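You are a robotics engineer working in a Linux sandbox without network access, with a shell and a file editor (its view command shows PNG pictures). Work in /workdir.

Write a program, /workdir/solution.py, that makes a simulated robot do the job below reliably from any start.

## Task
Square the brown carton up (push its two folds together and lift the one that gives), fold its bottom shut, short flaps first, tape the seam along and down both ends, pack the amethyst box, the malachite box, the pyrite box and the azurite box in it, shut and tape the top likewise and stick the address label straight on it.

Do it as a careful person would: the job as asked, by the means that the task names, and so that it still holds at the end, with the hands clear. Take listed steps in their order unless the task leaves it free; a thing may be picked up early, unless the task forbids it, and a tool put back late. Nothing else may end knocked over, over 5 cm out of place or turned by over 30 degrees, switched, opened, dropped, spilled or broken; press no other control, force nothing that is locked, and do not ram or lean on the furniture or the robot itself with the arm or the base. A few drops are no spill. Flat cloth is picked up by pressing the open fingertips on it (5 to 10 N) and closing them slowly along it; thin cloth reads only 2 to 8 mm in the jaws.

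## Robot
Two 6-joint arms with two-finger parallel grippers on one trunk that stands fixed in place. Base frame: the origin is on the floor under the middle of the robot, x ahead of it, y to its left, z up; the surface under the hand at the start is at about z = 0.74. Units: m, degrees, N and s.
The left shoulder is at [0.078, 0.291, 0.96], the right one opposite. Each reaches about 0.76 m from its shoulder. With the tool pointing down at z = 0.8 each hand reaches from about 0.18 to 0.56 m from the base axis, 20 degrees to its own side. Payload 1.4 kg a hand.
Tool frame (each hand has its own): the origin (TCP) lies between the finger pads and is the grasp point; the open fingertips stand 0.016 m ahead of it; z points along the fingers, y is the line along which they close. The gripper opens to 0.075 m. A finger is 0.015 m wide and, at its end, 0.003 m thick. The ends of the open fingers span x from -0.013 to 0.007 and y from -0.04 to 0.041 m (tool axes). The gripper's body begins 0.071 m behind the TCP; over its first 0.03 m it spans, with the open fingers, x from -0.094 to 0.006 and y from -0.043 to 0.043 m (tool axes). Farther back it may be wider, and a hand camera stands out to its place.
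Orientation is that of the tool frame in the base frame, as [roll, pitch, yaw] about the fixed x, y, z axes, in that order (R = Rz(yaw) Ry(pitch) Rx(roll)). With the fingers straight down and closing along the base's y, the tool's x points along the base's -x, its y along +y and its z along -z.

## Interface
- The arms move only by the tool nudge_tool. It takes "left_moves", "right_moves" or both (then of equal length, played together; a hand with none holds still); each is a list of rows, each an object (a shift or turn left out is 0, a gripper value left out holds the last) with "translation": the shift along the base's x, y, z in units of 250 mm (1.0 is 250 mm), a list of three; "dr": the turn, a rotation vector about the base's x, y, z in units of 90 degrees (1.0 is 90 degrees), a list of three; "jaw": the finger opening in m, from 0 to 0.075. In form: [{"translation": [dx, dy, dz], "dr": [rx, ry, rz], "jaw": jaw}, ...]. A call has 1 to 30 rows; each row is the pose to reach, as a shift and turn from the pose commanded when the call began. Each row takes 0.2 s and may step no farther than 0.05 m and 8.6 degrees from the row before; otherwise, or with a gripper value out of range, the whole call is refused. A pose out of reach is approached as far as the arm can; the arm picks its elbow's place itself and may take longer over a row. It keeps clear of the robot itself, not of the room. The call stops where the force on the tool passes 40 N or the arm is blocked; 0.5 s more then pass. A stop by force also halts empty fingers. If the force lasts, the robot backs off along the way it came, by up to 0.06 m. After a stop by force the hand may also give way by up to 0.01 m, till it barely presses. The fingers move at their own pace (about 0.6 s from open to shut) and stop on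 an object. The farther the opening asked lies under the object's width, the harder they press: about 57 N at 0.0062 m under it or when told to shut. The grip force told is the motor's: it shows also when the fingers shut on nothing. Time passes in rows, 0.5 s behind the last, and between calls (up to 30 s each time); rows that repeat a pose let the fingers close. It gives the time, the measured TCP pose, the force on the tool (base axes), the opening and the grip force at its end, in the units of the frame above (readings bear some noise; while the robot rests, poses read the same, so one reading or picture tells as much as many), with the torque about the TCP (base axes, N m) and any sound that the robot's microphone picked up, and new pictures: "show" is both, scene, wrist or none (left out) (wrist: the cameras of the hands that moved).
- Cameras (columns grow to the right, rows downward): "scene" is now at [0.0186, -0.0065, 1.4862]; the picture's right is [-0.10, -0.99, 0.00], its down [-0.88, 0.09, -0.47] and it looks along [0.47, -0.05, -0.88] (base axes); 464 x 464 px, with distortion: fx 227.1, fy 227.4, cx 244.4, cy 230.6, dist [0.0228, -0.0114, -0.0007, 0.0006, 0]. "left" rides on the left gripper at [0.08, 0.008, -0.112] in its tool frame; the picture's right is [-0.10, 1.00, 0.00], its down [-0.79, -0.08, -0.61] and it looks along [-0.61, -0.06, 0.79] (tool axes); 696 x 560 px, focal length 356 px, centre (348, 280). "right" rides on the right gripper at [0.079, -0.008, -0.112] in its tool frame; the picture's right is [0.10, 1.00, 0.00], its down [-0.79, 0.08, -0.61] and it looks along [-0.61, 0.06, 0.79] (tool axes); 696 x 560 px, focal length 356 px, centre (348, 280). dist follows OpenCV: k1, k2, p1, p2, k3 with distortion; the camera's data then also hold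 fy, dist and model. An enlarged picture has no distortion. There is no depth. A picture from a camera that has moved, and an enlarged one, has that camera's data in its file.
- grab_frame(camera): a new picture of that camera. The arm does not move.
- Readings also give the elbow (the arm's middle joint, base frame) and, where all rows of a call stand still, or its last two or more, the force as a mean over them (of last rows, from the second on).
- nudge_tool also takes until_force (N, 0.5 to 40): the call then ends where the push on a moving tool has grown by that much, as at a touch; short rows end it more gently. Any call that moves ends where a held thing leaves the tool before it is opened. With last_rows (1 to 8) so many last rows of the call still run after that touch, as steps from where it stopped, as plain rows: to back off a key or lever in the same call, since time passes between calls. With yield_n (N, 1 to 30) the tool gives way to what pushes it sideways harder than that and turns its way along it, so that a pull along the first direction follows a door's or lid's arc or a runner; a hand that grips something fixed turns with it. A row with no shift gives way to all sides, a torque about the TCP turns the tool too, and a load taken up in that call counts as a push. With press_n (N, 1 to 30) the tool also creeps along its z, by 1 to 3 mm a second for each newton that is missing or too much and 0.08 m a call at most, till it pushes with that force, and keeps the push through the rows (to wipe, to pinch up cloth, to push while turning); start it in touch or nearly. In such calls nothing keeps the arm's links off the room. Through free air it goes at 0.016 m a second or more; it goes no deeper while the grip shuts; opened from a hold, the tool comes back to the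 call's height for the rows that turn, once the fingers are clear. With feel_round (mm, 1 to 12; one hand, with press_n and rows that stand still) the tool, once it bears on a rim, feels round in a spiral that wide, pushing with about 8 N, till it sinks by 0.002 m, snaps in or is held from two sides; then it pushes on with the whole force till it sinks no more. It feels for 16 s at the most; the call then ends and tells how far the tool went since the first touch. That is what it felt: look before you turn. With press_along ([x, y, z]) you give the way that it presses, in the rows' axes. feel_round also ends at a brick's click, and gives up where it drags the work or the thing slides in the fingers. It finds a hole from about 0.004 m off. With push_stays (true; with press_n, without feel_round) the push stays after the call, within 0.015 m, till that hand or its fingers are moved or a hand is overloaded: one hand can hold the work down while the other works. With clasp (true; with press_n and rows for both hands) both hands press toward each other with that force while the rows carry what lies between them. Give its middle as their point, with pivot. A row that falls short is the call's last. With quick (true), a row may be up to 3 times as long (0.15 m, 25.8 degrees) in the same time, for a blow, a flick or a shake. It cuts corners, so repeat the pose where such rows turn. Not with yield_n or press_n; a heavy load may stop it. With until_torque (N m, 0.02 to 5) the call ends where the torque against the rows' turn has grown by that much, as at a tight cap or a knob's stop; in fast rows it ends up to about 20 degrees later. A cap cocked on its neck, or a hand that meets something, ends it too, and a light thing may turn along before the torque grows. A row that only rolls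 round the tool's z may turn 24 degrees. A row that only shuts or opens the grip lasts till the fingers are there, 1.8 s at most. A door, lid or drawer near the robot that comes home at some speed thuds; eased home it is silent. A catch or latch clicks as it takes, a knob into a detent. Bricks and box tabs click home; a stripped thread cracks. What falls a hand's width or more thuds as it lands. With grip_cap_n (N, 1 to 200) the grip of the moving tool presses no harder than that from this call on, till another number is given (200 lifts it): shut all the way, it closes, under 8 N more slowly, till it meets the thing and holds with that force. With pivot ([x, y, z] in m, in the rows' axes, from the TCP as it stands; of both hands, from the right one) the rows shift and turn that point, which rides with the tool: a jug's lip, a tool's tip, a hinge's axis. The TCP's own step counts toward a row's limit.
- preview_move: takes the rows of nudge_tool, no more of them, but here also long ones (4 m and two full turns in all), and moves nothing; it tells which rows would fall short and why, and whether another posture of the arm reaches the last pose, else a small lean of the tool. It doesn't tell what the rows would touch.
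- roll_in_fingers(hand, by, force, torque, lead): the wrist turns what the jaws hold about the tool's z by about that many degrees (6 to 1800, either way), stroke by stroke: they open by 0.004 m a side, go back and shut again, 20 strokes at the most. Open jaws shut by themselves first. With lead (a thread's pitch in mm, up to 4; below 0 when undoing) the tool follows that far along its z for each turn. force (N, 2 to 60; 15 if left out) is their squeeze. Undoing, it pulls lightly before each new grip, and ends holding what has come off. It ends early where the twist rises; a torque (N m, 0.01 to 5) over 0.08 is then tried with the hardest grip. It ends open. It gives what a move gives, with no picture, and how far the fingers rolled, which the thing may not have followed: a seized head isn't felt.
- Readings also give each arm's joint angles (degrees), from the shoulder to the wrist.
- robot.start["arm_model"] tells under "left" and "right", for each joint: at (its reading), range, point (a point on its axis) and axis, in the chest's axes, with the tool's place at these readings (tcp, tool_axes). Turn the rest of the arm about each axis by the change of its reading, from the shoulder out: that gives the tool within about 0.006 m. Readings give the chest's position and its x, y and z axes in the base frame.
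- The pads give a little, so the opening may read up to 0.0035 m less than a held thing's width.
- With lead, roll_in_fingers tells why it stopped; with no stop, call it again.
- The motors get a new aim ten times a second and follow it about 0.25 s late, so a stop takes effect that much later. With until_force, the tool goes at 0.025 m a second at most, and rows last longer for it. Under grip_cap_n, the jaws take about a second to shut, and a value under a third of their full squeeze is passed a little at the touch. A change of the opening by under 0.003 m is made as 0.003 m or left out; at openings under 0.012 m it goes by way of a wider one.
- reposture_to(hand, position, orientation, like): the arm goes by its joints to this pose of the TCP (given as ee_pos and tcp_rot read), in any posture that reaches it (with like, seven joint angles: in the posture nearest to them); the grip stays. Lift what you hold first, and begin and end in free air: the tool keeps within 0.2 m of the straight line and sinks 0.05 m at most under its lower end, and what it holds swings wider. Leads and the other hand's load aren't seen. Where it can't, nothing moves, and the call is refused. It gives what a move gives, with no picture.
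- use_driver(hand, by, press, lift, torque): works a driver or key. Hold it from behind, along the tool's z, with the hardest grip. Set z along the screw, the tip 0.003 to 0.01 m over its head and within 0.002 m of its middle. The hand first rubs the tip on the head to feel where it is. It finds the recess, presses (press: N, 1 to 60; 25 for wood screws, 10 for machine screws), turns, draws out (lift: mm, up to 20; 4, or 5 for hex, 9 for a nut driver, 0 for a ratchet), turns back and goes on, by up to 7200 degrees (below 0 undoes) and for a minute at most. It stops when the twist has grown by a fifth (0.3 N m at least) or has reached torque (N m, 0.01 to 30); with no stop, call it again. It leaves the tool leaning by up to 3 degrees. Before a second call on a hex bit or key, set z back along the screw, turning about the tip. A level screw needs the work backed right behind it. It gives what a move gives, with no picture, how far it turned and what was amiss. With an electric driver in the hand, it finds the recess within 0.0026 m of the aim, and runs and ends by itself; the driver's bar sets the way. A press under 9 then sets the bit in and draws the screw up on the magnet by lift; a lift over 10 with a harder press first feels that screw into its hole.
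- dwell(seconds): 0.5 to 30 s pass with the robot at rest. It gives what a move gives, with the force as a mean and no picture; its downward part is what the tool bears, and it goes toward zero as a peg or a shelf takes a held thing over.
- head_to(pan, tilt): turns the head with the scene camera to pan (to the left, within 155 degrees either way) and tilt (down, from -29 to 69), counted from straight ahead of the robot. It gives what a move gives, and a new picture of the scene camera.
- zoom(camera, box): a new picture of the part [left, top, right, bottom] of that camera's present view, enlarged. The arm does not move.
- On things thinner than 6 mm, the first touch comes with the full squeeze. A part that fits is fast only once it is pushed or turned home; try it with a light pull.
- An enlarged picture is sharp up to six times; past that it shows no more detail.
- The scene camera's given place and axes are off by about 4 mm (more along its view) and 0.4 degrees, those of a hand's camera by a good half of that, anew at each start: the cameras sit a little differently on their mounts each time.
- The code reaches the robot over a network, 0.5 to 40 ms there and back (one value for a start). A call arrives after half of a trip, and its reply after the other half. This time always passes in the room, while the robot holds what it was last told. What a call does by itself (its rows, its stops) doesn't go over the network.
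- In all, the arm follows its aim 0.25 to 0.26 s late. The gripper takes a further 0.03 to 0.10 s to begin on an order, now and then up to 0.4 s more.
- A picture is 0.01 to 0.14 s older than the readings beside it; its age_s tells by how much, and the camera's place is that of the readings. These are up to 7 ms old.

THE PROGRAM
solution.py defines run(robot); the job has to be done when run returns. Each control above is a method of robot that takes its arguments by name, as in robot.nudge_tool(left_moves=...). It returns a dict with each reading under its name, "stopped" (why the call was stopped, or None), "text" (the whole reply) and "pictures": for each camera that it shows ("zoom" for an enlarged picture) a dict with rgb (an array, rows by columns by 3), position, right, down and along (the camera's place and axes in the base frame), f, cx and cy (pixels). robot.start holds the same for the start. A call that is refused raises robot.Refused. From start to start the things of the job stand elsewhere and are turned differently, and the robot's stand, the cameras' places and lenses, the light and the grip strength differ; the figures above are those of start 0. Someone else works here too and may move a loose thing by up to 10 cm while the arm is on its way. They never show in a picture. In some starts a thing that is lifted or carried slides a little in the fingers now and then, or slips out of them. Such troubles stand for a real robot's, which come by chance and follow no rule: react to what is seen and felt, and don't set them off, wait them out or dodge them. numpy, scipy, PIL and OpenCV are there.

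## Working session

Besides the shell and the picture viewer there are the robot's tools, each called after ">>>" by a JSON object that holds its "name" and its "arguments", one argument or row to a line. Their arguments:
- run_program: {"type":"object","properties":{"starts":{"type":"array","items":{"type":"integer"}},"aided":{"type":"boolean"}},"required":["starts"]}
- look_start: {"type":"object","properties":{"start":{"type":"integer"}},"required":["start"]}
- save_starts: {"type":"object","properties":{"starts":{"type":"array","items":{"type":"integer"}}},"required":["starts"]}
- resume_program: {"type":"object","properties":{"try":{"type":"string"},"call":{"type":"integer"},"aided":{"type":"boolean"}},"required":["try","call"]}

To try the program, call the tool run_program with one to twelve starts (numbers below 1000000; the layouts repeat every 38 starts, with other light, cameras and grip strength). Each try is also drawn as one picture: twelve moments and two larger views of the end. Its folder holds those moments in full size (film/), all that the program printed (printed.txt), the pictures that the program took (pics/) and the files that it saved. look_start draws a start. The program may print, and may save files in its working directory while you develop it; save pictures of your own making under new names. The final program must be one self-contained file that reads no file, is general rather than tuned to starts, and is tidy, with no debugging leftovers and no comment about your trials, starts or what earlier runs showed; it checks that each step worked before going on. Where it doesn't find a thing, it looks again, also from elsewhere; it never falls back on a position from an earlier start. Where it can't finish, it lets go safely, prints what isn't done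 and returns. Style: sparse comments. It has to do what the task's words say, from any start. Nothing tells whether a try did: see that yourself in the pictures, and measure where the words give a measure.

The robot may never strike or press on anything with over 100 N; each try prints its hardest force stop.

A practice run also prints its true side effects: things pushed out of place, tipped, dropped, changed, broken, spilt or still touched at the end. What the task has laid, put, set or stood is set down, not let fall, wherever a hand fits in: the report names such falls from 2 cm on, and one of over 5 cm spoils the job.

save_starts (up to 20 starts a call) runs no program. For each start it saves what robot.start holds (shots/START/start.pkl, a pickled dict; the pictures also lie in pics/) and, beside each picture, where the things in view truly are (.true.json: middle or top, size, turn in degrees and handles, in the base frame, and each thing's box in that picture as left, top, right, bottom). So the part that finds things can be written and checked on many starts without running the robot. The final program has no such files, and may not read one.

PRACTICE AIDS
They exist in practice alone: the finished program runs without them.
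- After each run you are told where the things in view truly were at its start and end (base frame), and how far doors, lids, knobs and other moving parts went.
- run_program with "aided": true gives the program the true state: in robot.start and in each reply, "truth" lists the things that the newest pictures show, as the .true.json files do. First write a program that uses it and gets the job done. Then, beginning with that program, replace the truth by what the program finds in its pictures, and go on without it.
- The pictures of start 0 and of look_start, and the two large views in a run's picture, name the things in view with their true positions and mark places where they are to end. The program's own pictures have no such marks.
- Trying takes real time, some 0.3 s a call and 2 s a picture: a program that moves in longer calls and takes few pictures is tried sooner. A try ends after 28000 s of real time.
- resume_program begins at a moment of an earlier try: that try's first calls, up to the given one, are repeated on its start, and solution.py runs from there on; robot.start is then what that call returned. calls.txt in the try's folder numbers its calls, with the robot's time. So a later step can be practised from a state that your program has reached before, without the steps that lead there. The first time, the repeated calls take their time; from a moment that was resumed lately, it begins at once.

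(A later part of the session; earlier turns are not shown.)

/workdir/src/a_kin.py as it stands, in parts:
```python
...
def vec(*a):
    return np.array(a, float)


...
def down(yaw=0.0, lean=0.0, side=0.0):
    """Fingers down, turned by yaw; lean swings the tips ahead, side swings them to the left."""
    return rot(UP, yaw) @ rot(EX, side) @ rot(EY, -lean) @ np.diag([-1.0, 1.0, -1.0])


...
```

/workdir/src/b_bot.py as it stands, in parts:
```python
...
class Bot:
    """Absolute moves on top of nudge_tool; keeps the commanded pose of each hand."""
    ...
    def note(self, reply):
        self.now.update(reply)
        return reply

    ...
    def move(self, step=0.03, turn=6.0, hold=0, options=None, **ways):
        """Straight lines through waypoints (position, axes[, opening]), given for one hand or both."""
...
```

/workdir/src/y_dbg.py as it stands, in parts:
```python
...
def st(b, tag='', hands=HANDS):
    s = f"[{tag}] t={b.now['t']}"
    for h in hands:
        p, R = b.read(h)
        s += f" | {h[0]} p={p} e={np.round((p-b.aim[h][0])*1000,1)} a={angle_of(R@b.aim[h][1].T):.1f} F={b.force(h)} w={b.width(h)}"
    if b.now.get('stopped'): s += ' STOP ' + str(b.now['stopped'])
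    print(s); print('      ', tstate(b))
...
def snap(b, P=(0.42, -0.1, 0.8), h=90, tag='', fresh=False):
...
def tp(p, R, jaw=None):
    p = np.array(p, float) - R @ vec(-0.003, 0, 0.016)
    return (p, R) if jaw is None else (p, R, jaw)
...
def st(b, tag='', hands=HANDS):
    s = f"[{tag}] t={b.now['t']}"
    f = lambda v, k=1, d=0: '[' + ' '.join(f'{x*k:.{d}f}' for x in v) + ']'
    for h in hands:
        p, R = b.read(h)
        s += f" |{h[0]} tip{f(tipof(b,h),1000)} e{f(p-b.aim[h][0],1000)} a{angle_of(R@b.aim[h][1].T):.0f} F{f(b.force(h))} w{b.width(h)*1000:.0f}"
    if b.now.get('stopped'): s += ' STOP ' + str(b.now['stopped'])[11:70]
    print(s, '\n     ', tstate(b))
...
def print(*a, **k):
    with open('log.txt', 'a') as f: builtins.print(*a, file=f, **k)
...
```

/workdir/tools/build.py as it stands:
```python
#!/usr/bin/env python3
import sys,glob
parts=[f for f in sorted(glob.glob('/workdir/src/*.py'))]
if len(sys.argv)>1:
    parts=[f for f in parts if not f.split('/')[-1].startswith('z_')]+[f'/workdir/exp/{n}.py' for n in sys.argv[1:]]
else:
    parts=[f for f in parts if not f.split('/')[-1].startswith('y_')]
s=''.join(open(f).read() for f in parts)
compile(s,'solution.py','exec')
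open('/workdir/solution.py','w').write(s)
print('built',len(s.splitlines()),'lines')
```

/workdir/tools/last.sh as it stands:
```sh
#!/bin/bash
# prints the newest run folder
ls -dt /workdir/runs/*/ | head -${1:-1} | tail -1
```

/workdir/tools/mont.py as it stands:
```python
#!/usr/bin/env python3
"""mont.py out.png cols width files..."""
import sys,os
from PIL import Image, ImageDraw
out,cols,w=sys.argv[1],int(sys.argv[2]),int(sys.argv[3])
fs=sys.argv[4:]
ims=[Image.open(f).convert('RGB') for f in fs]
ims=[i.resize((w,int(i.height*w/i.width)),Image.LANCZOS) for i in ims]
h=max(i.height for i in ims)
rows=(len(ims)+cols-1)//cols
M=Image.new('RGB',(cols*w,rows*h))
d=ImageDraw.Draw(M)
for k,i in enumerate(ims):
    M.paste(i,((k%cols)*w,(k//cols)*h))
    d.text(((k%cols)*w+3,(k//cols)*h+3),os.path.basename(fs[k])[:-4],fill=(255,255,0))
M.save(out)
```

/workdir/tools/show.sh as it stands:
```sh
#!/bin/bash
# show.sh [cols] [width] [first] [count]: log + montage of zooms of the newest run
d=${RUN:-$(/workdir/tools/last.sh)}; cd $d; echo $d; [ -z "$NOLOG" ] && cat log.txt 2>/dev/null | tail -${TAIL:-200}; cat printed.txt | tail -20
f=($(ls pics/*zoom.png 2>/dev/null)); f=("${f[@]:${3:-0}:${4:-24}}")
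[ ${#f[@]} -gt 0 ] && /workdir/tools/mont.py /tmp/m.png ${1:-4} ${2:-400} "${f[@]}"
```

View /tmp/m.png

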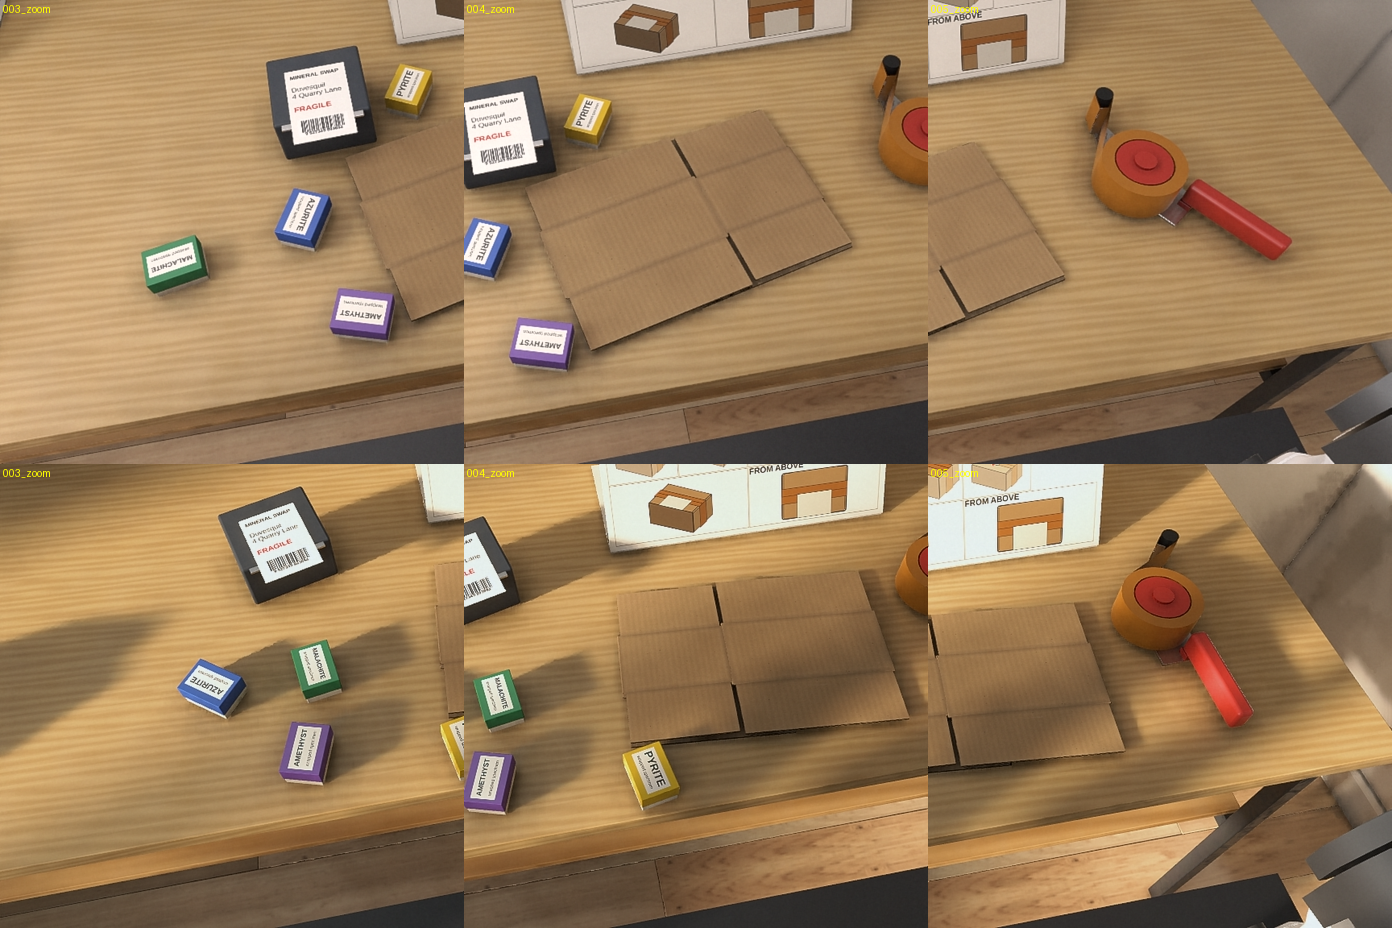

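```bash
cd /workdir && grep -v '^(' runs/014_start4/log.txt | cut -c1-170 | tail -46; ls runs/014_start4/pics runs/015_start4; cat runs/014_start4/calls.txt | tr '\n' ';'
```

```text
[open 45 8] t=15.6 |l tip[424 82 743] e[3 29 -3] a6 F[-0 10 5] w0 |r tip[431 -236 837] e[6 -32 -1] a7 F[-1 -7 4] w50 
      C[0.428, -0.021, 0.742] y-89 t0 W 42/?/138 B(l/r/f/b) 0/?/0/0 T(l/r/f/b) 0/?/0/0
[open 60 6] t=17.4 |l tip[423 84 742] e[6 20 2] a3 F[-1 10 7] w0 |r tip[431 -209 861] e[5 -24 3] a5 F[-2 -7 5] w50 
      C[0.428, -0.022, 0.742] y-88 t0 W 57/?/123 B(l/r/f/b) 0/?/0/0 T(l/r/f/b) 0/?/0/0
[open 75 4] t=18.9 |l tip[433 83 741] e[16 12 6] a3 F[0 8 4] w0 |r tip[431 -176 878] e[3 -16 7] a3 F[-0 -4 6] w50 
      C[0.428, -0.026, 0.742] y-88 t0 W 74/?/106 B(l/r/f/b) 0/?/0/0 T(l/r/f/b) 0/?/0/0
[open 90 3] t=20.5 |l tip[431 80 741] e[14 6 9] a3 F[1 4 3] w0 |r tip[431 -136 884] e[2 -8 8] a2 F[-2 -1 4] w50 
      C[0.431, -0.03, 0.743] y-89 t1 W 92/?/88 B(l/r/f/b) 0/?/0/0 T(l/r/f/b) 0/?/0/0
[90] t=20.5 |l tip[431 80 741] e[14 6 9] a3 F[1 4 3] w0 |r tip[431 -136 884] e[2 -8 8] a2 F[-2 -1 4] w50 
      C[0.431, -0.03, 0.743] y-89 t1 W 92/92/88 B(l/r/f/b) 0/-0/?/0 T(l/r/f/b) 0/-0/?/0
[open 90 3] t=21.3 |l tip[431 80 741] e[14 6 9] a3 F[1 5 3] w0 |r tip[431 -136 884] e[2 -8 9] a2 F[-1 -1 3] w50 
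      C[0.431, -0.03, 0.743] y-89 t1 W 92/92/88 B(l/r/f/b) 0/-0/?/0 T(l/r/f/b) 0/-0/?/0
[90] t=21.3 |l tip[431 80 741] e[14 6 9] a3 F[1 5 3] w0 |r tip[431 -136 884] e[2 -8 9] a2 F[-1 -1 3] w50 
      C[0.431, -0.03, 0.743] y-89 t1 W 92/92/88 B(l/r/f/b) 0/-0/?/0 T(l/r/f/b) 0/-0/?/0
[back 80] t=22.7 |l tip[431 80 741] e[14 6 9] a3 F[1 5 4] w0 |r tip[432 -163 883] e[2 0 8] a1 F[3 -0 3] w50 
      C[0.431, -0.03, 0.742] y-89 t0 W 82/82/98 B(l/r/f/b) 0/-0/?/0 T(l/r/f/b) 0/-0/?/0
[back 65] t=24.1 |l tip[431 80 741] e[14 6 9] a3 F[1 5 4] w0 |r tip[432 -200 871] e[2 -2 7] a1 F[-2 -1 2] w50 
      C[0.432, -0.029, 0.742] y-89 t0 W 65/65/115 B(l/r/f/b) 0/-0/0/0 T(l/r/f/b) 0/-0/?/?
[back 50] t=25.4 |l tip[431 80 741] e[14 6 9] a3 F[0 5 5] w0 |r tip[433 -232 851] e[2 -3 7] a1 F[-0 -0 2] w50 
      C[0.432, -0.03, 0.742] y-89 t0 W 50/50/130 B(l/r/f/b) 0/-0/0/0 T(l/r/f/b) 0/-0/?/?
[open 75 4] t=28.0 |l tip[430 78 741] e[14 7 6] a3 F[-1 5 3] w0 |r tip[432 -166 881] e[4 -7 10] a2 F[-4 -3 2] w50 
      C[0.431, -0.031, 0.742] y-89 t0 W 81/81/99 B(l/r/f/b) 0/-0/0/0 T(l/r/f/b) 0/-0/?/?
[open 105 3] t=30.3 |l tip[430 78 740] e[13 4 9] a3 F[0 4 3] w0 |r tip[430 -94 877] e[2 -2 7] a1 F[-2 -3 3] w50 
      C[0.431, -0.032, 0.743] y-88 t1 W 111/111/69 B(l/r/f/b) 0/-0/?/0 T(l/r/f/b) 0/-0/?/0
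[105] t=30.3 |l tip[430 78 740] e[13 4 9] a3 F[0 4 3] w0 |r tip[430 -94 877] e[2 -2 7] a1 F[-2 -3 3] w50 
      C[0.431, -0.032, 0.743] y-88 t1 W 111/111/69 B(l/r/f/b) 0/-0/?/0 T(l/r/f/b) 0/-0/?/0
[back 80] t=32.5 |l tip[430 78 741] e[13 4 9] a3 F[-0 3 3] w0 |r tip[433 -160 883] e[3 3 8] a1 F[3 1 3] w50 
      C[0.431, -0.032, 0.742] y-88 t0 W 84/84/96 B(l/r/f/b) 0/-0/?/0 T(l/r/f/b) 0/-0/?/0
[back 65] t=33.9 |l tip[430 78 741] e[13 4 9] a3 F[0 3 3] w0 |r tip[434 -199 872] e[4 -1 8] a1 F[0 -0 3] w50 
      C[0.431, -0.032, 0.742] y-88 t0 W 67/67/113 B(l/r/f/b) 0/-0/0/0 T(l/r/f/b) 0/-0/?/?
[back 50] t=35.2 |l tip[430 78 741] e[13 4 9] a3 F[1 4 4] w0 |r tip[435 -233 852] e[4 -4 8] a1 F[0 -1 2] w50 
      C[0.431, -0.032, 0.742] y-88 t0 W 51/51/129 B(l/r/f/b) 0/-0/0/0 T(l/r/f/b) 0/-0/?/?
[open 75 4] t=37.8 |l tip[429 77 741] e[12 6 7] a3 F[-1 3 3] w0 |r tip[432 -164 881] e[4 -5 10] a1 F[-2 -2 4] w50 
      C[0.431, -0.033, 0.742] y-88 t0 W 82/82/98 B(l/r/f/b) 0/-0/0/0 T(l/r/f/b) 0/-0/?/?
[open 120 3] t=41.0 |l tip[429 77 740] e[11 3 9] a3 F[2 2 3] w0 |r tip[429 -67 860] e[0 -8 4] a1 F[-1 -4 1] w50 
      C[0.43, -0.041, 0.746] y-87 t2 W 128/128/52 B(l/r/f/b) 0/-0/?/0 T(l/r/f/b) 0/-0/?/0
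[120] t=41.0 |l tip[429 77 740] e[11 3 9] a3 F[2 2 3] w0 |r tip[429 -67 860] e[0 -8 4] a1 F[-1 -4 1] w50 
      C[0.43, -0.041, 0.746] y-87 t2 W 128/128/52 B(l/r/f/b) 0/-0/?/0 T(l/r/f/b) 0/-0/?/0
[back 80] t=43.8 |l tip[428 77 741] e[11 3 9] a3 F[1 3 3] w0 |r tip[434 -159 883] e[4 4 8] a2 F[-2 1 3] w50 
      C[0.43, -0.041, 0.742] y-87 t0 W 89/89/91 B(l/r/f/b) 0/-0/?/0 T(l/r/f/b) 0/-0/?/0
[back 65] t=45.1 |l tip[428 77 741] e[11 3 9] a3 F[1 3 4] w0 |r tip[435 -196 876] e[5 2 13] a2 F[1 -1 4] w50 
      C[0.43, -0.041, 0.742] y-87 t0 W 73/73/107 B(l/r/f/b) 0/-0/?/0 T(l/r/f/b) 0/-0/?/0
[back 50] t=46.5 |l tip[428 77 741] e[11 2 9] a3 F[1 3 3] w0 |r tip[434 -233 853] e[3 -4 9] a1 F[-3 -2 2] w50 
      C[0.433, -0.033, 0.742] y-89 t0 W 52/52/128 B(l/r/f/b) 0/-0/0/0 T(l/r/f/b) 0/-0/?/?
[open 75 4] t=49.0 |l tip[428 75 741] e[12 5 7] a3 F[-2 4 2] w0 |r tip[433 -162 882] e[4 -3 11] a1 F[-3 -1 1] w50 
      C[0.432, -0.034, 0.742] y-88 t0 W 84/84/96 B(l/r/f/b) 0/-0/0/0 T(l/r/f/b) 0/-0/?/?
runs/014_start4/pics:
000_left.json
000_left.png
000_right.json
000_right.png
000_scene.json
000_scene.png
001_scene.json
001_scene.png
016_scene.json
016_scene.png
017_zoom.json
017_zoom.png
019_zoom.json
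019_zoom.png
026_zoom.json
026_zoom.png
034_zoom.json
034_zoom.png

runs/015_start4:
aims.pkl
calls.txt
film
film.png
log.txt
pics
printed.txt
solution.py
1 1.3 s head_to;2 4.0 s nudge_tool;3 6.6 s nudge_tool;4 8.0 s nudge_tool;5 10.6 s nudge_tool;6 11.8 s nudge_tool;7 12.9 s nudge_tool;8 14.3 s nudge_tool;9 15.6 s nudge_tool;10 17.4 s nudge_tool;11 18.9 s nudge_tool;12 20.5 s nudge_tool;13 20.5 s grab_frame;14 20.6 s zoom;15 21.3 s nudge_tool;16 21.4 s zoom;17 22.7 s nudge_tool;18 24.1 s nudge_tool;19 25.4 s nudge_tool;20 28.0 s nudge_tool;21 30.3 s nudge_tool;22 30.4 s zoom;23 32.5 s nudge_tool;24 33.9 s nudge_tool;25 35.2 s nudge_tool;26 37.8 s nudge_tool;27 41.0 s nudge_tool;28 41.0 s zoom;29 43.8 s nudge_tool;30 45.1 s nudge_tool;31 46.5 s nudge_tool;32 49.0 s nudge_tool;
```

```bash
cd /workdir && python tools/mont.py /tmp/m.png 4 400 runs/014_start4/pics/*zoom.png runs/016_start4/pics/*zoom.png
```

```text
(no output)
```

View /tmp/m.png

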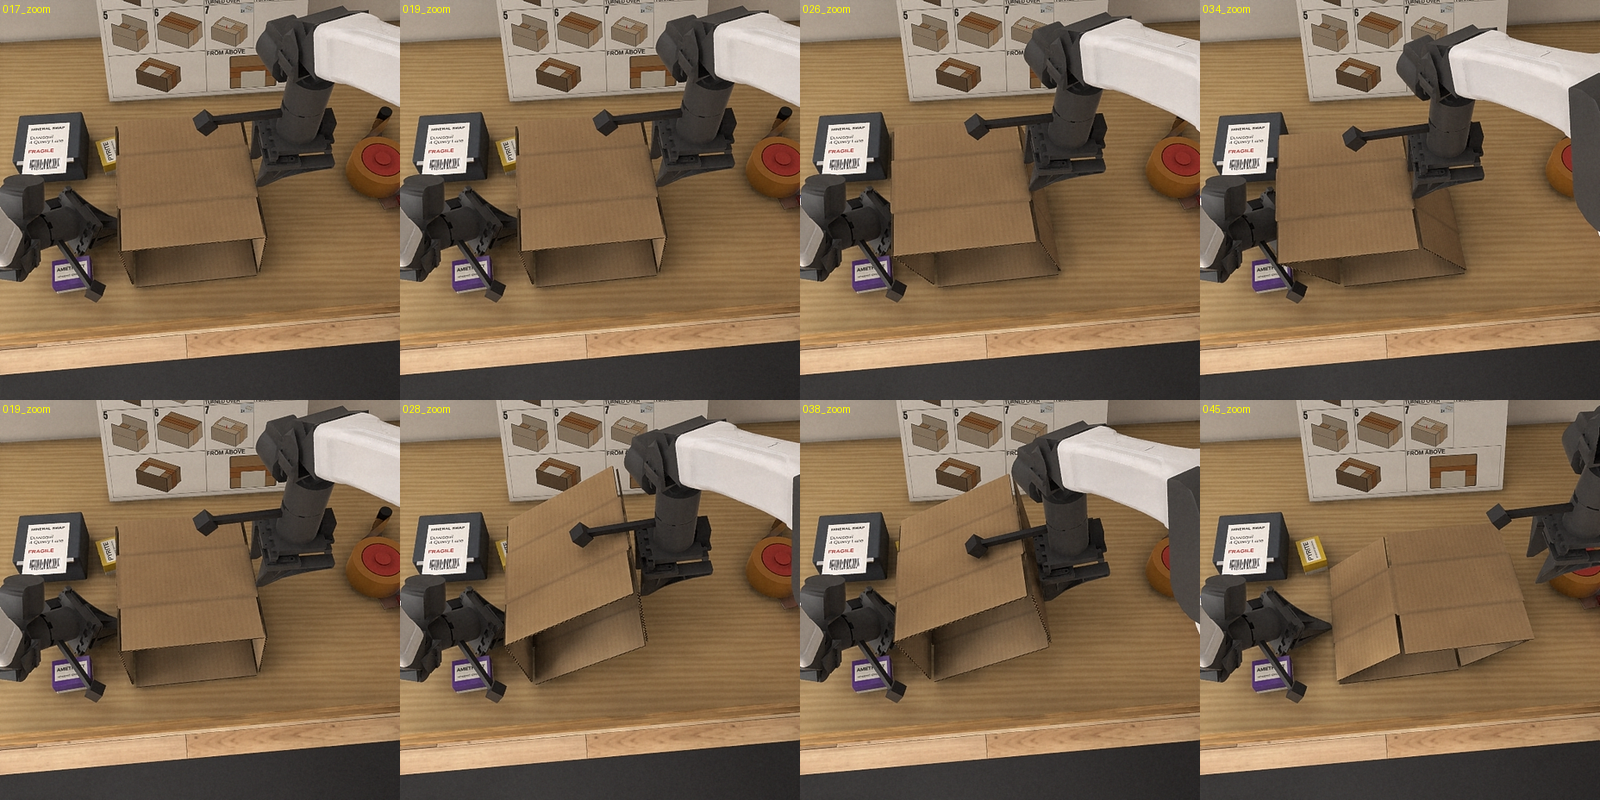

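```bash
cd /workdir && cat > exp/sq4.py <<'EOF'

def run(robot):
    b=Bot(robot)
    C=(0.43,-0.05,0.80); cx=0.43; yB=-0.135; RR=down(-90,0)
    def fold(a,r=0.14): return vec(cx,yB-r*np.cos(np.radians(a))-0.006,0.737+r*np.sin(np.radians(a)))
    st(b,'start')
    for k in range(2):
        b.note(robot.dwell(seconds=30)); st(b,'dwell',['right'])
    for a in (100,85,70,60,50,40):
        b.move(right=[tp(fold(a,0.135)+vec(0,-0.02*(a<75),0),RR)],step=0.01); st(b,f'back {a}',['right'])
    b.move(right=[tp(fold(40)+vec(0,-0.03,0.08),RR)],step=0.01); st(b,f'off',['right'])
    b.note(robot.dwell(seconds=30)); st(b,'dwell',['right'])
    snap(b,C,90,'rel')
EOF
python tools/build.py sq4
```

```text
built 364 lines
```

>>> {"name": "resume_program", "arguments": {
  "try": "014_start4",
  "call": 27,
  "aided": true
}}

```text
start 4: the program ran to its end; ended at 143 s after 12 calls; force stops 0; side effects: swap carton is still touched; picture: runs/018_start4/film.png
truly, at the start (base frame, m): brown carton middle [0.43, -0.035, 0.742], turned -90.0 degrees; amethyst box middle [0.335, 0.172, 0.757], turned -85.0 degrees; brown carton inside top [0.387, -0.035, 0.813], turned -90.0 degrees; malachite box middle [0.328, 0.37, 0.757], turned -53.0 degrees; pyrite box middle [0.577, 0.111, 0.757], turned 16.0 degrees; azurite box middle [0.462, 0.319, 0.757], turned -9.0 degrees; address label middle [0.56, 0.22, 0.815], turned -90.0 degrees; brown carton left bottom flap middle [0.35, 0.0, 0.748], turned to 0.0 degrees (shut 90.0, open 0.0); brown carton front bottom flap middle [0.346, -0.035, 0.742], turned to 0.0 degrees (shut 90.0, open 0.0); brown carton left wall middle [0.429, 0.0, 0.748], turned to 2.0 degrees (shut 90.0, open 0.0); brown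 carton back bottom flap middle [0.346, -0.175, 0.751], turned to 0.0 degrees (shut 90.0, open 0.0); brown carton back wall middle [0.43, -0.175, 0.751], turned to 178.0 degrees (shut 90.0, open 0.0); brown carton left top flap middle [0.509, 0.0, 0.748], turned to 0.0 degrees (shut 90.0, open 0.0); brown carton front top flap middle [0.513, -0.035, 0.742], turned to 0.0 degrees (shut 90.0, open 0.0); label feeder middle [0.586, 0.22, 0.777], turned -90.0 degrees; brown carton back top flap middle [0.513, -0.175, 0.751], turned to 0.0 degrees (shut 90.0, open 0.0)
truly, at the end (base frame, m): brown carton middle [0.435, -0.027, 0.747], turned -90.0 degrees; amethyst box middle [0.335, 0.172, 0.757], turned -85.0 degrees; malachite box middle [0.328, 0.37, 0.757], turned -53.0 degrees; pyrite box middle [0.577, 0.111, 0.757], turned 16.0 degrees; address label middle [0.56, 0.22, 0.815], turned -90.0 degrees; brown carton left wall middle [0.435, 0.038, 0.811], turned to 56.5 degrees (shut 90.0, open 0.0); brown carton left bottom flap middle [0.355, 0.038, 0.811], turned to -0.0 degrees (shut 90.0, open 0.0); brown carton left top flap middle [0.514, 0.038, 0.811], turned to 0.0 degrees (shut 90.0, open 0.0); brown carton front bottom flap middle [0.351, -0.027, 0.747], turned to 0.0 degrees (shut 90.0, open 0.0); brown carton right wall middle [0.435, -0.175, 0.799], turned to 56.5 degrees (shut 90.0, open 0.0); brown carton back wall middle [0.435, -0.109, 0.864], turned to 123.5 degrees (shut 90.0, open 0.0); brown carton right bottom flap middle [0.355, -0.174, 0.799], turned to 0.0 degrees (shut 90.0, open 0.0); brown carton right top flap middle [0.514, -0.174, 0.799], turned to -0.0 degrees (shut 90.0, open 0.0); brown carton back bottom flap middle [0.351,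 -0.109, 0.864], turned to 0.0 degrees (shut 90.0, open 0.0); brown carton back top flap middle [0.518, -0.109, 0.864], turned to 0.0 degrees (shut 90.0, open 0.0); red tape gun middle [0.464, -0.406, 0.769], turned 10.0 degrees
truly, parts that move: brown carton left bottom flap turns from 90 (shut) to 0 (open) degrees: 0 at the start, 0 to 0 on the way, -0 at the end; brown carton front bottom flap turns from 90 (shut) to 0 (open) degrees: 0 at the start, 0 to 0 on the way, 0 at the end; brown carton left wall turns from 90 (shut) to 0 (open) degrees: 2 at the start, 2 to 129.3 on the way, 56.5 at the end; brown carton back bottom flap turns from 90 (shut) to 0 (open) degrees: 0 at the start, 0 to 0 on the way, 0 at the end; brown carton back wall turns from 90 (shut) to 0 (open) degrees: 178 at the start, 50.7 to 178 on the way, 123.5 at the end; brown carton left top flap turns from 90 (shut) to 0 (open) degrees: 0 at the start, 0 to 0 on the way, 0 at the end; brown carton front top flap turns from 90 (shut) to 0 (open) degrees: 0 at the start, 0 to 0 on the way, 0 at the end; brown carton back top flap turns from 90 (shut) to 0 (open) degrees: 0 at the start, 0 to 0 on the way, 0 at the end
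```

```bash
cd /workdir && tools/show.sh | cut -c1-150
```

```text
/workdir/runs/018_start4/
[start] t=41.0 |l tip[429 77 740] e[0 0 0] a0 F[1 2 3] w0 |r tip[429 -67 860] e[0 0 0] a0 F[-2 -4 0] w50 
      C[0.43, -0.041, 0.746] y-87 t2 W 128/128/52 B(l/r/f/b) 0/-0/0/0 T(l/r/f/b) 0/-0/?/0
[dwell] t=71.5 |r tip[430 -67 860] e[1 1 -0] a0 F[-1 -3 2] w50 
      C[0.43, -0.041, 0.746] y-87 t2 W 129/129/51 B(l/r/f/b) -0/0/0/0 T(l/r/f/b) 0/0/?/0
[dwell] t=102.0 |r tip[430 -66 859] e[1 1 -1] a0 F[-0 -2 3] w50 
      C[0.43, -0.041, 0.746] y-87 t2 W 129/129/51 B(l/r/f/b) -0/0/0/0 T(l/r/f/b) -0/0/?/0
[back 100] t=103.8 |r tip[431 -100 874] e[1 17 4] a3 F[-0 1 2] w50 
      C[0.431, -0.041, 0.742] y-87 t0 W 113/113/67 B(l/r/f/b) -0/0/0/0 T(l/r/f/b) -0/0/?/0
[back 85] t=105.1 |r tip[433 -133 881] e[3 19 10] a4 F[0 2 5] w50 
      C[0.431, -0.041, 0.742] y-87 t0 W 100/100/80 B(l/r/f/b) -0/0/0/0 T(l/r/f/b) -0/0/?/0
[back 70] t=106.9 |r tip[435 -194 876] e[5 13 13] a3 F[3 -1 8] w50 
      C[0.431, -0.041, 0.742] y-87 t0 W 74/74/106 B(l/r/f/b) -0/0/0/0 T(l/r/f/b) -0/0/?/0
[back 60] t=108.0 |r tip[436 -223 863] e[6 5 9] a2 F[-0 -1 3] w50 
      C[0.432, -0.038, 0.742] y-88 t0 W 60/60/120 B(l/r/f/b) -0/0/0/0 T(l/r/f/b) -0/0/?/0
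[back 50] t=109.2 |r tip[432 -241 840] e[2 7 -0] a1 F[0 0 1] w50 
      C[0.435, -0.025, 0.754] y-90 t7 W 51/51/129 B(l/r/f/b) -0/0/0/0 T(l/r/f/b) -0/0/?/0
[back 40] t=110.3 |r tip[431 -256 822] e[1 9 -2] a1 F[1 0 0] w50 
      C[0.435, -0.027, 0.747] y-90 t3 W 56/56/124 B(l/r/f/b) -0/0/0/0 T(l/r/f/b) -0/0/?/0
[off] t=112.7 |r tip[428 -270 899] e[-2 8 -8] a2 F[1 0 -1] w50 
      C[0.435, -0.027, 0.747] y-90 t3 W 56/56/124 B(l/r/f/b) -0/0/0/0 T(l/r/f/b) -0/0/?/0
[dwell] t=143.2 |r tip[429 -270 900] e[-1 8 -7] a1 F[0 -0 -0] w50 
      C[0.435, -0.027, 0.747] y-90 t3 W 56/56/124 B(l/r/f/b) -0/0/0/0 T(l/r/f/b) 0/-0/?/0
[rel] t=143.2 |l tip[428 77 741] e[-0 -1 0] a0 F[1 2 2] w0 |r tip[429 -270 900] e[-1 8 -7] a1 F[0 -0 -0] w50 
      C[0.435, -0.027, 0.747] y-90 t3 W 56/56/124 B(l/r/f/b) -0/0/0/0 T(l/r/f/b) 0/-0/?/0
```

```bash
cd /workdir && python tools/mont.py /tmp/m.png 3 560 runs/007_start18/pics/004_right.png runs/007_start18/pics/005_zoom.png runs/007_start18/pics/007_right.png runs/007_start18/pics/008_zoom.png runs/006_start7/pics/005_zoom.png runs/007_start18/pics/013_zoom.png; ls runs/00[2458]*/pics
```

```text
runs/002_start1/pics:
000_left.json
000_left.png
000_right.json
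000_right.png
000_scene.json
000_scene.png

runs/004_start0/pics:
000_left.json
000_left.png
000_right.json
000_right.png
000_scene.json
000_scene.png
001_left.json
001_left.png
001_right.json
001_right.png
001_scene.json
001_scene.png
002_scene.json
002_scene.png
003_zoom.json
003_zoom.png
004_zoom.json
004_zoom.png
005_zoom.json
005_zoom.png
006_zoom.json
006_zoom.png
007_scene.json
007_scene.png
008_scene.json
008_scene.png

runs/005_start18/pics:
000_left.json
000_left.png
000_right.json
000_right.png
000_scene.json
000_scene.png
001_scene.json
001_scene.png
002_zoom.json
002_zoom.png
003_zoom.json
003_zoom.png
004_zoom.json
004_zoom.png
005_zoom.json
005_zoom.png
006_zoom.json
006_zoom.png
007_zoom.json
007_zoom.png
008_zoom.json
008_zoom.png
009_right.json
009_right.png
010_right.json
010_right.png
011_right.json
011_right.png
013_right.json
013_right.png

runs/008_start18/pics:
000_left.json
000_left.png
000_right.json
000_right.png
000_scene.json
000_scene.png
001_scene.json
001_scene.png
004_scene.json
004_scene.png
005_zoom.json
005_zoom.png
015_zoom.json
015_zoom.png
```

View /tmp/m.png

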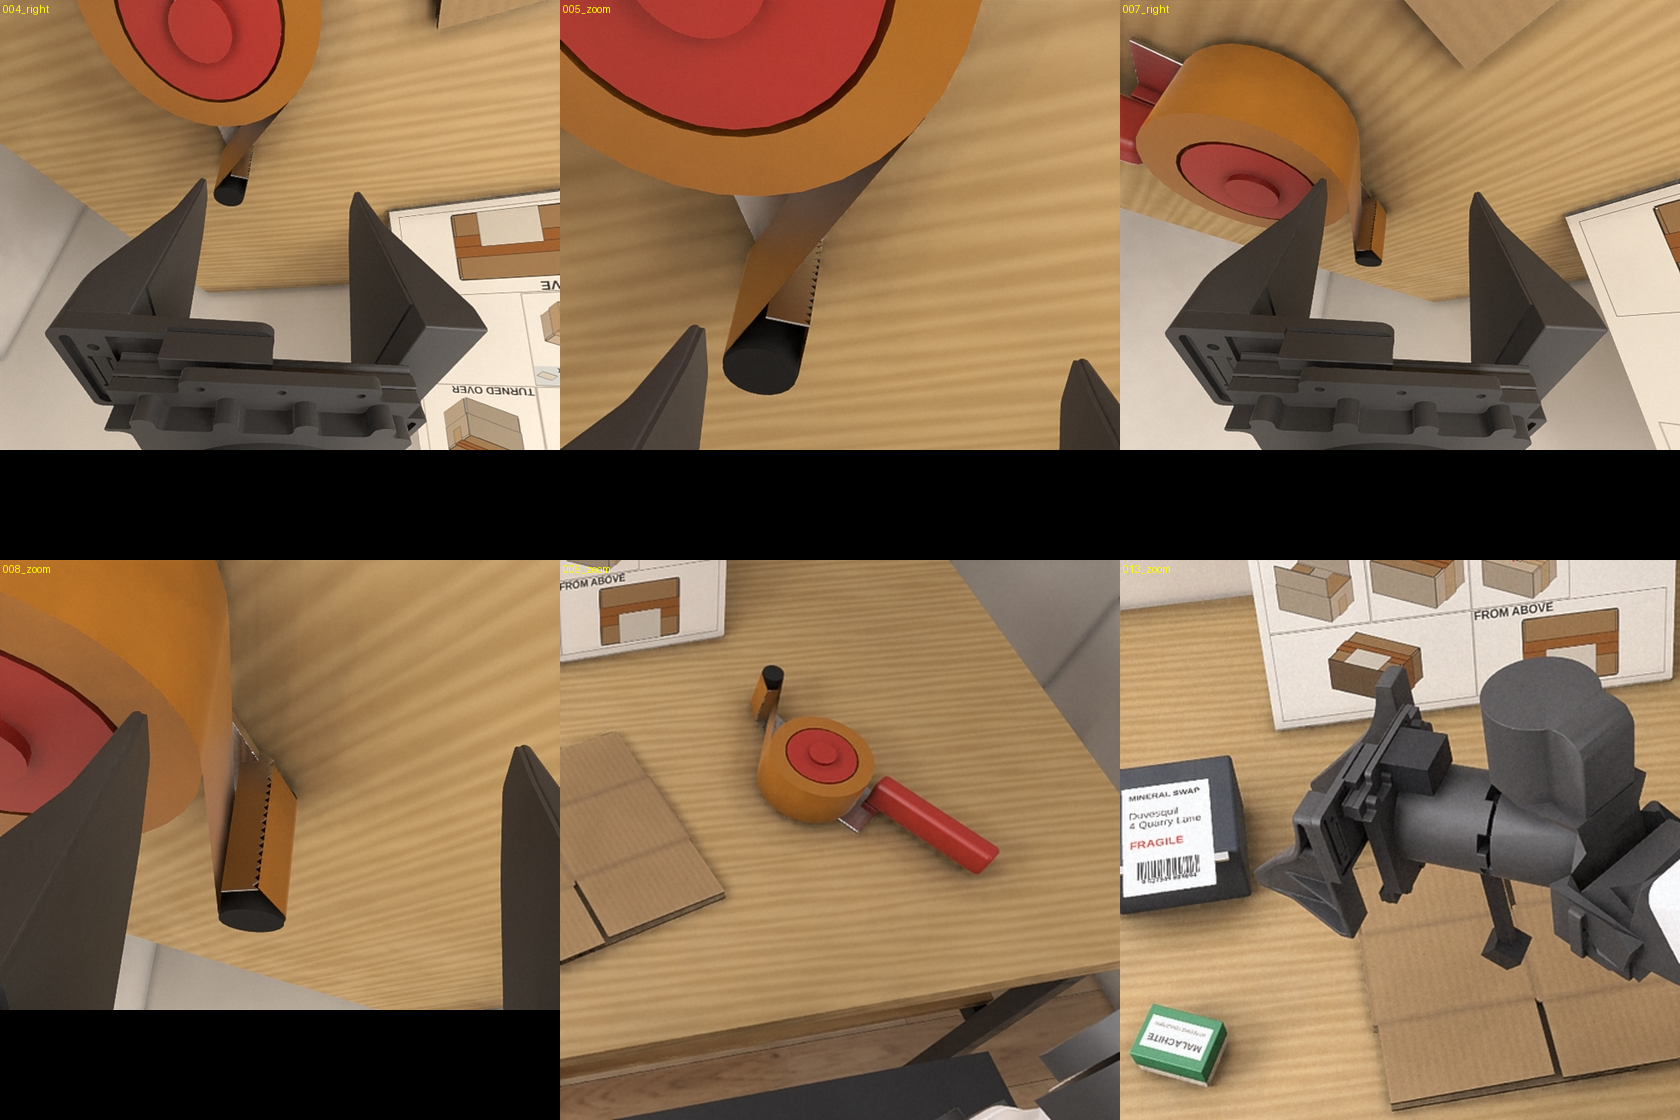

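```bash
cd /workdir && grep -l "tape gun" shots/*/pics/*.true.json | head -50 | tr '\n' ' '; python - <<'EOF'
import json,glob,pickle
seen=set()
for f in sorted(glob.glob('/workdir/shots/*/pics/*.true.json')):
    for t in json.load(open(f))['things']:
        if 'gun' in t['name'] and f.split('/')[3] not in seen:
            seen.add(f.split('/')[3]); print(f.split('/')[3], {k:v for k,v in t.items() if k!='name'})
EOF
cat exp/survey.py
```

```text
shots/18/pics/000_left.true.json shots/18/pics/000_right.true.json shots/18/pics/000_scene.true.json shots/27/pics/000_left.true.json shots/27/pics/000_right.true.json shots/27/pics/000_scene.true.json 18 {'centre': [0.464, -0.506, 0.769], 'size': [0.307, 0.125, 0.058], 'yaw': 10.0, 'tilt': 0, 'foot_top_z': [0.74, 0.798], 'handles': [[0.375, -0.539, 0.769]]}
27 {'centre': [0.464, -0.456, 0.769], 'size': [0.307, 0.125, 0.058], 'yaw': 10.0, 'tilt': 0, 'foot_top_z': [0.74, 0.798], 'handles': [[0.375, -0.489, 0.769]]}

def run(robot):
    b=Bot(robot)
    q=vec(-75,-15,125,62,90,-30)
    b.swing(left=links('left',q)[4:],right=links('right',q)[4:])
    st(b,'park')
    r=b.note(robot.head_to(pan=-10,tilt=58))
    out={'scene':r['pictures']['scene'],'truth':r['truth'],'zooms':[]}
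    for P in ((0.45,0.2,0.75),(0.43,-0.15,0.75),(0.42,-0.48,0.75)):
        u,v=dproj(out['scene'],P); h=78
        r=robot.zoom(camera='scene',box=[int(u-h),int(v-h),int(u+h),int(v+h)])
        out['zooms'].append((r['pictures']['zoom'],r['truth']))
    pickle.dump(out,open('survey.pkl','wb'))
```

```bash
cd /workdir && cat > tools/rect.py <<'EOF'
import numpy as np, cv2, json, sys
def load(fn):
    d=json.load(open(fn[:-4]+'.json')); d=d.get('camera',d) if isinstance(d.get('camera'),dict) else d
    d['rgb']=cv2.imread(fn)[:,:,::-1]
    return d
def proj(p,P):
    d=P-np.array(p['position']); z=d@np.array(p['along'])
    x=(d@np.array(p['right']))/z; y=(d@np.array(p['down']))/z
    if p.get('dist') is not None:
        k1,k2,p1,p2,k3=p['dist']; r=x*x+y*y; s=1+k1*r+k2*r*r+k3*r**3
        x,y=x*s+2*p1*x*y+p2*(r+2*x*x),y*s+p1*(r+2*y*y)+2*p2*x*y
    return p['cx']+p['f']*x,p['cy']+p.get('fy',p['f'])*y
def rect(p,c,yaw,z,hx,hy,res=0.0004,grid=0.02):
    a=np.radians(yaw); ex=np.array([np.cos(a),np.sin(a),0]); ey=np.array([-np.sin(a),np.cos(a),0])
    X,Y=np.meshgrid(np.arange(-hx,hx,res),np.arange(hy,-hy,-res))
    P=np.array([c[0],c[1],z])+X[...,None]*ex+Y[...,None]*ey
    u,v=proj(p,P)
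    im=cv2.remap(np.ascontiguousarray(p['rgb']),u.astype('f4'),v.astype('f4'),cv2.INTER_CUBIC)
    if grid:
        for x in np.arange(-round(hx/grid),round(hx/grid)+1)*grid:
            for y in np.arange(-round(hy/grid),round(hy/grid)+1)*grid:
                cv2.circle(im,(int((x+hx)/res),int((hy-y)/res)),3 if abs(x)+abs(y)<1e-6 else 1,(0,255,255),-1)
    return im
EOF
cat runs/006_start7/pics/005_zoom.json; python - <<'EOF'
import sys; sys.path.insert(0,'/workdir/tools')
from rect import *
import pickle
out=[]
for s in (7,14):
    S=pickle.load(open(f'/workdir/runs/006_start{s}/survey.pkl','rb'))
    p,tr=S['zooms'][2]
    g=[t for t in tr if 'gun' in t['name']][0]; print(g)
    out.append(np.hstack([rect(p,g['centre'],g['yaw'],z,0.18,0.09,0.00045) for z in (0.795,0.742)]))
cv2.imwrite('/tmp/m.png',np.vstack(out)[:,:,::-1])
EOF
```

```text
{"position": [0.0225, -0.012, 1.4909], "right": [-0.1724, -0.985, 0.0], "down": [-0.8349, 0.1461, -0.5307], "along": [0.5227, -0.0915, -0.8476], "f": 687.9, "cx": -71.6, "cy": 239.5, "age_s": 0.117}{'name': 'red tape gun', 'centre': [0.479, -0.491, 0.769], 'size': [0.307, 0.125, 0.058], 'yaw': 34.0, 'tilt': 0, 'foot_top_z': [0.74, 0.798], 'handles': [[0.411, -0.557, 0.769]]}Traceback (most recent call last):
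  File "<stdin>", line 8, in <module>
IndexError: list index out of range
```

View /tmp/m.png

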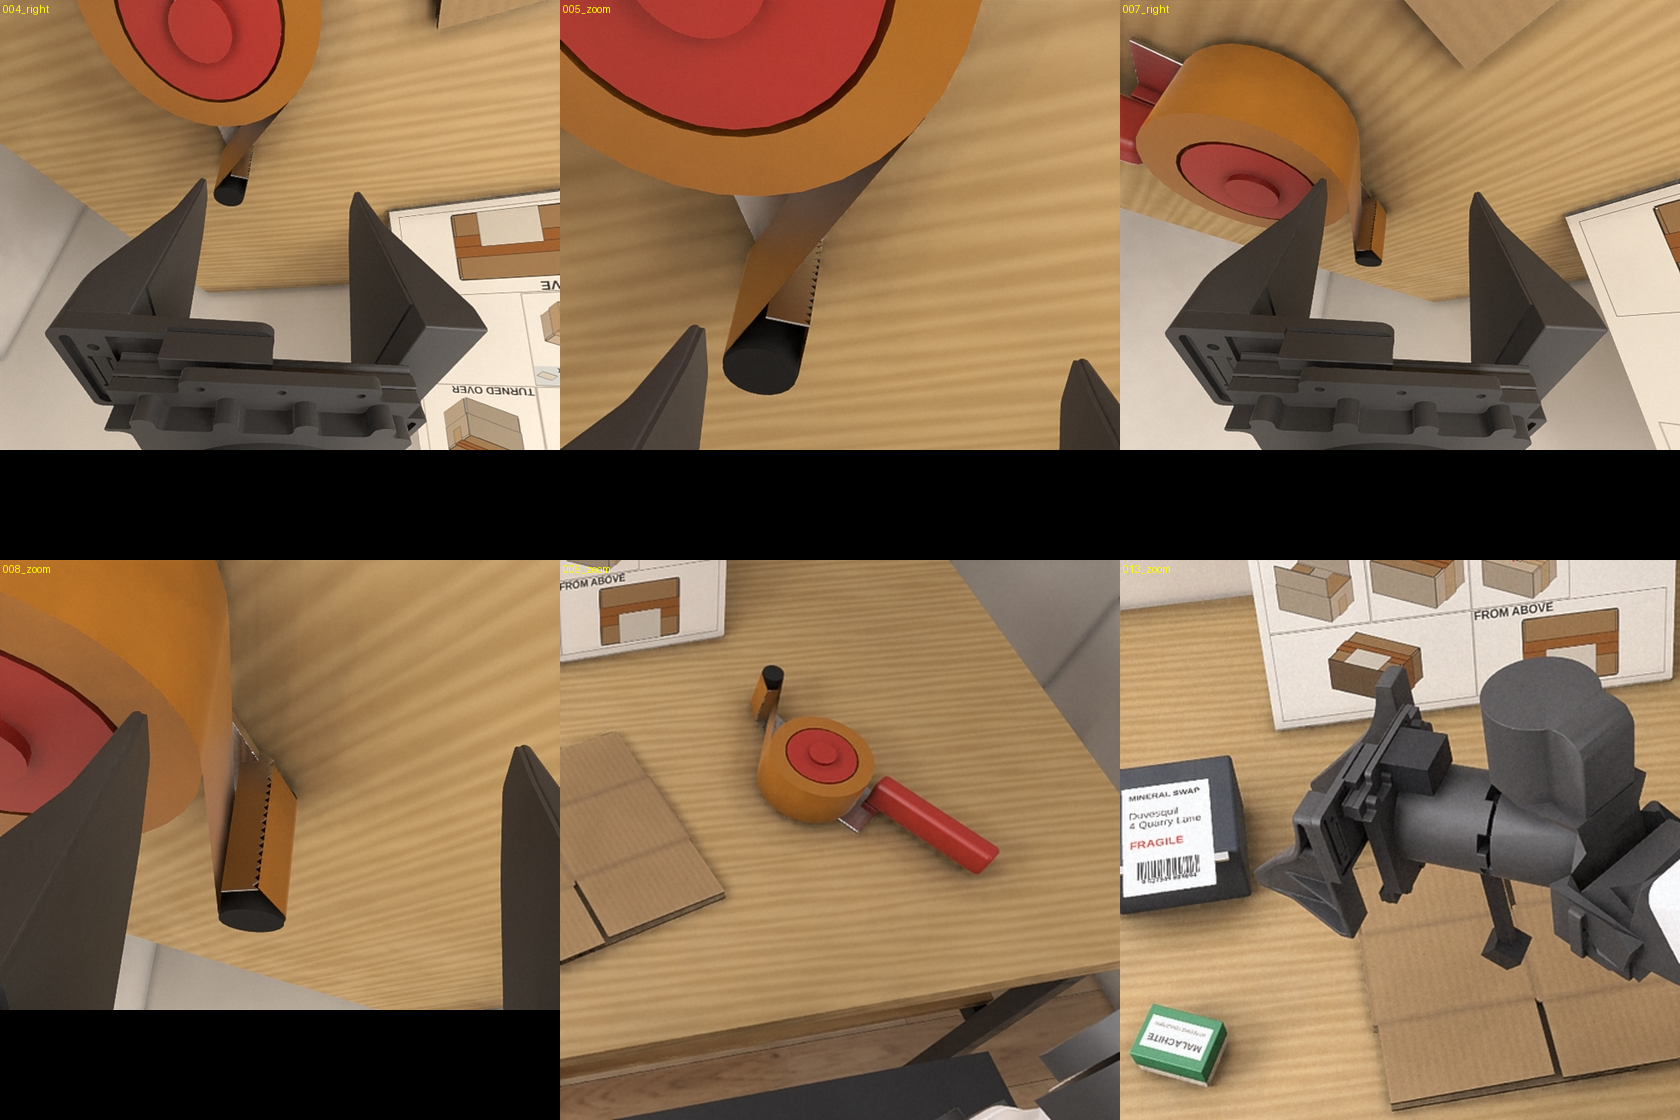

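```bash
cd /workdir && python - <<'EOF'
import sys; sys.path.insert(0,'/workdir/tools')
from rect import *
import pickle
out=[]
S=pickle.load(open(f'/workdir/runs/006_start7/survey.pkl','rb'))
p,tr=S['zooms'][2]
g=[t for t in tr if 'gun' in t['name']][0]
out.append(np.hstack([rect(p,g['centre'],g['yaw'],z,0.18,0.09,0.00045) for z in (0.795,0.742)]))
for fn in ('runs/007_start18/pics/004_right.png',):
    p=load(fn)
    out.append(np.hstack([rect(p,[0.464,-0.506],10,z,0.18,0.09,0.00045) for z in (0.795,0.742)]))
cv2.imwrite('/tmp/m.png',np.vstack(out)[:,:,::-1])
S=pickle.load(open(f'/workdir/runs/006_start14/survey.pkl','rb'))
print([t['name'] for t in S['truth']])
EOF
python tools/mont.py /tmp/m2.png 3 520 runs/005_start18/pics/009_right.png runs/005_start18/pics/01[013]_right.png runs/005_start18/pics/00[78]_zoom.png
```

```text
['amethyst box', 'brown carton inside', 'malachite box', 'pyrite box', 'azurite box', 'address label', 'brown carton back bottom flap']
```

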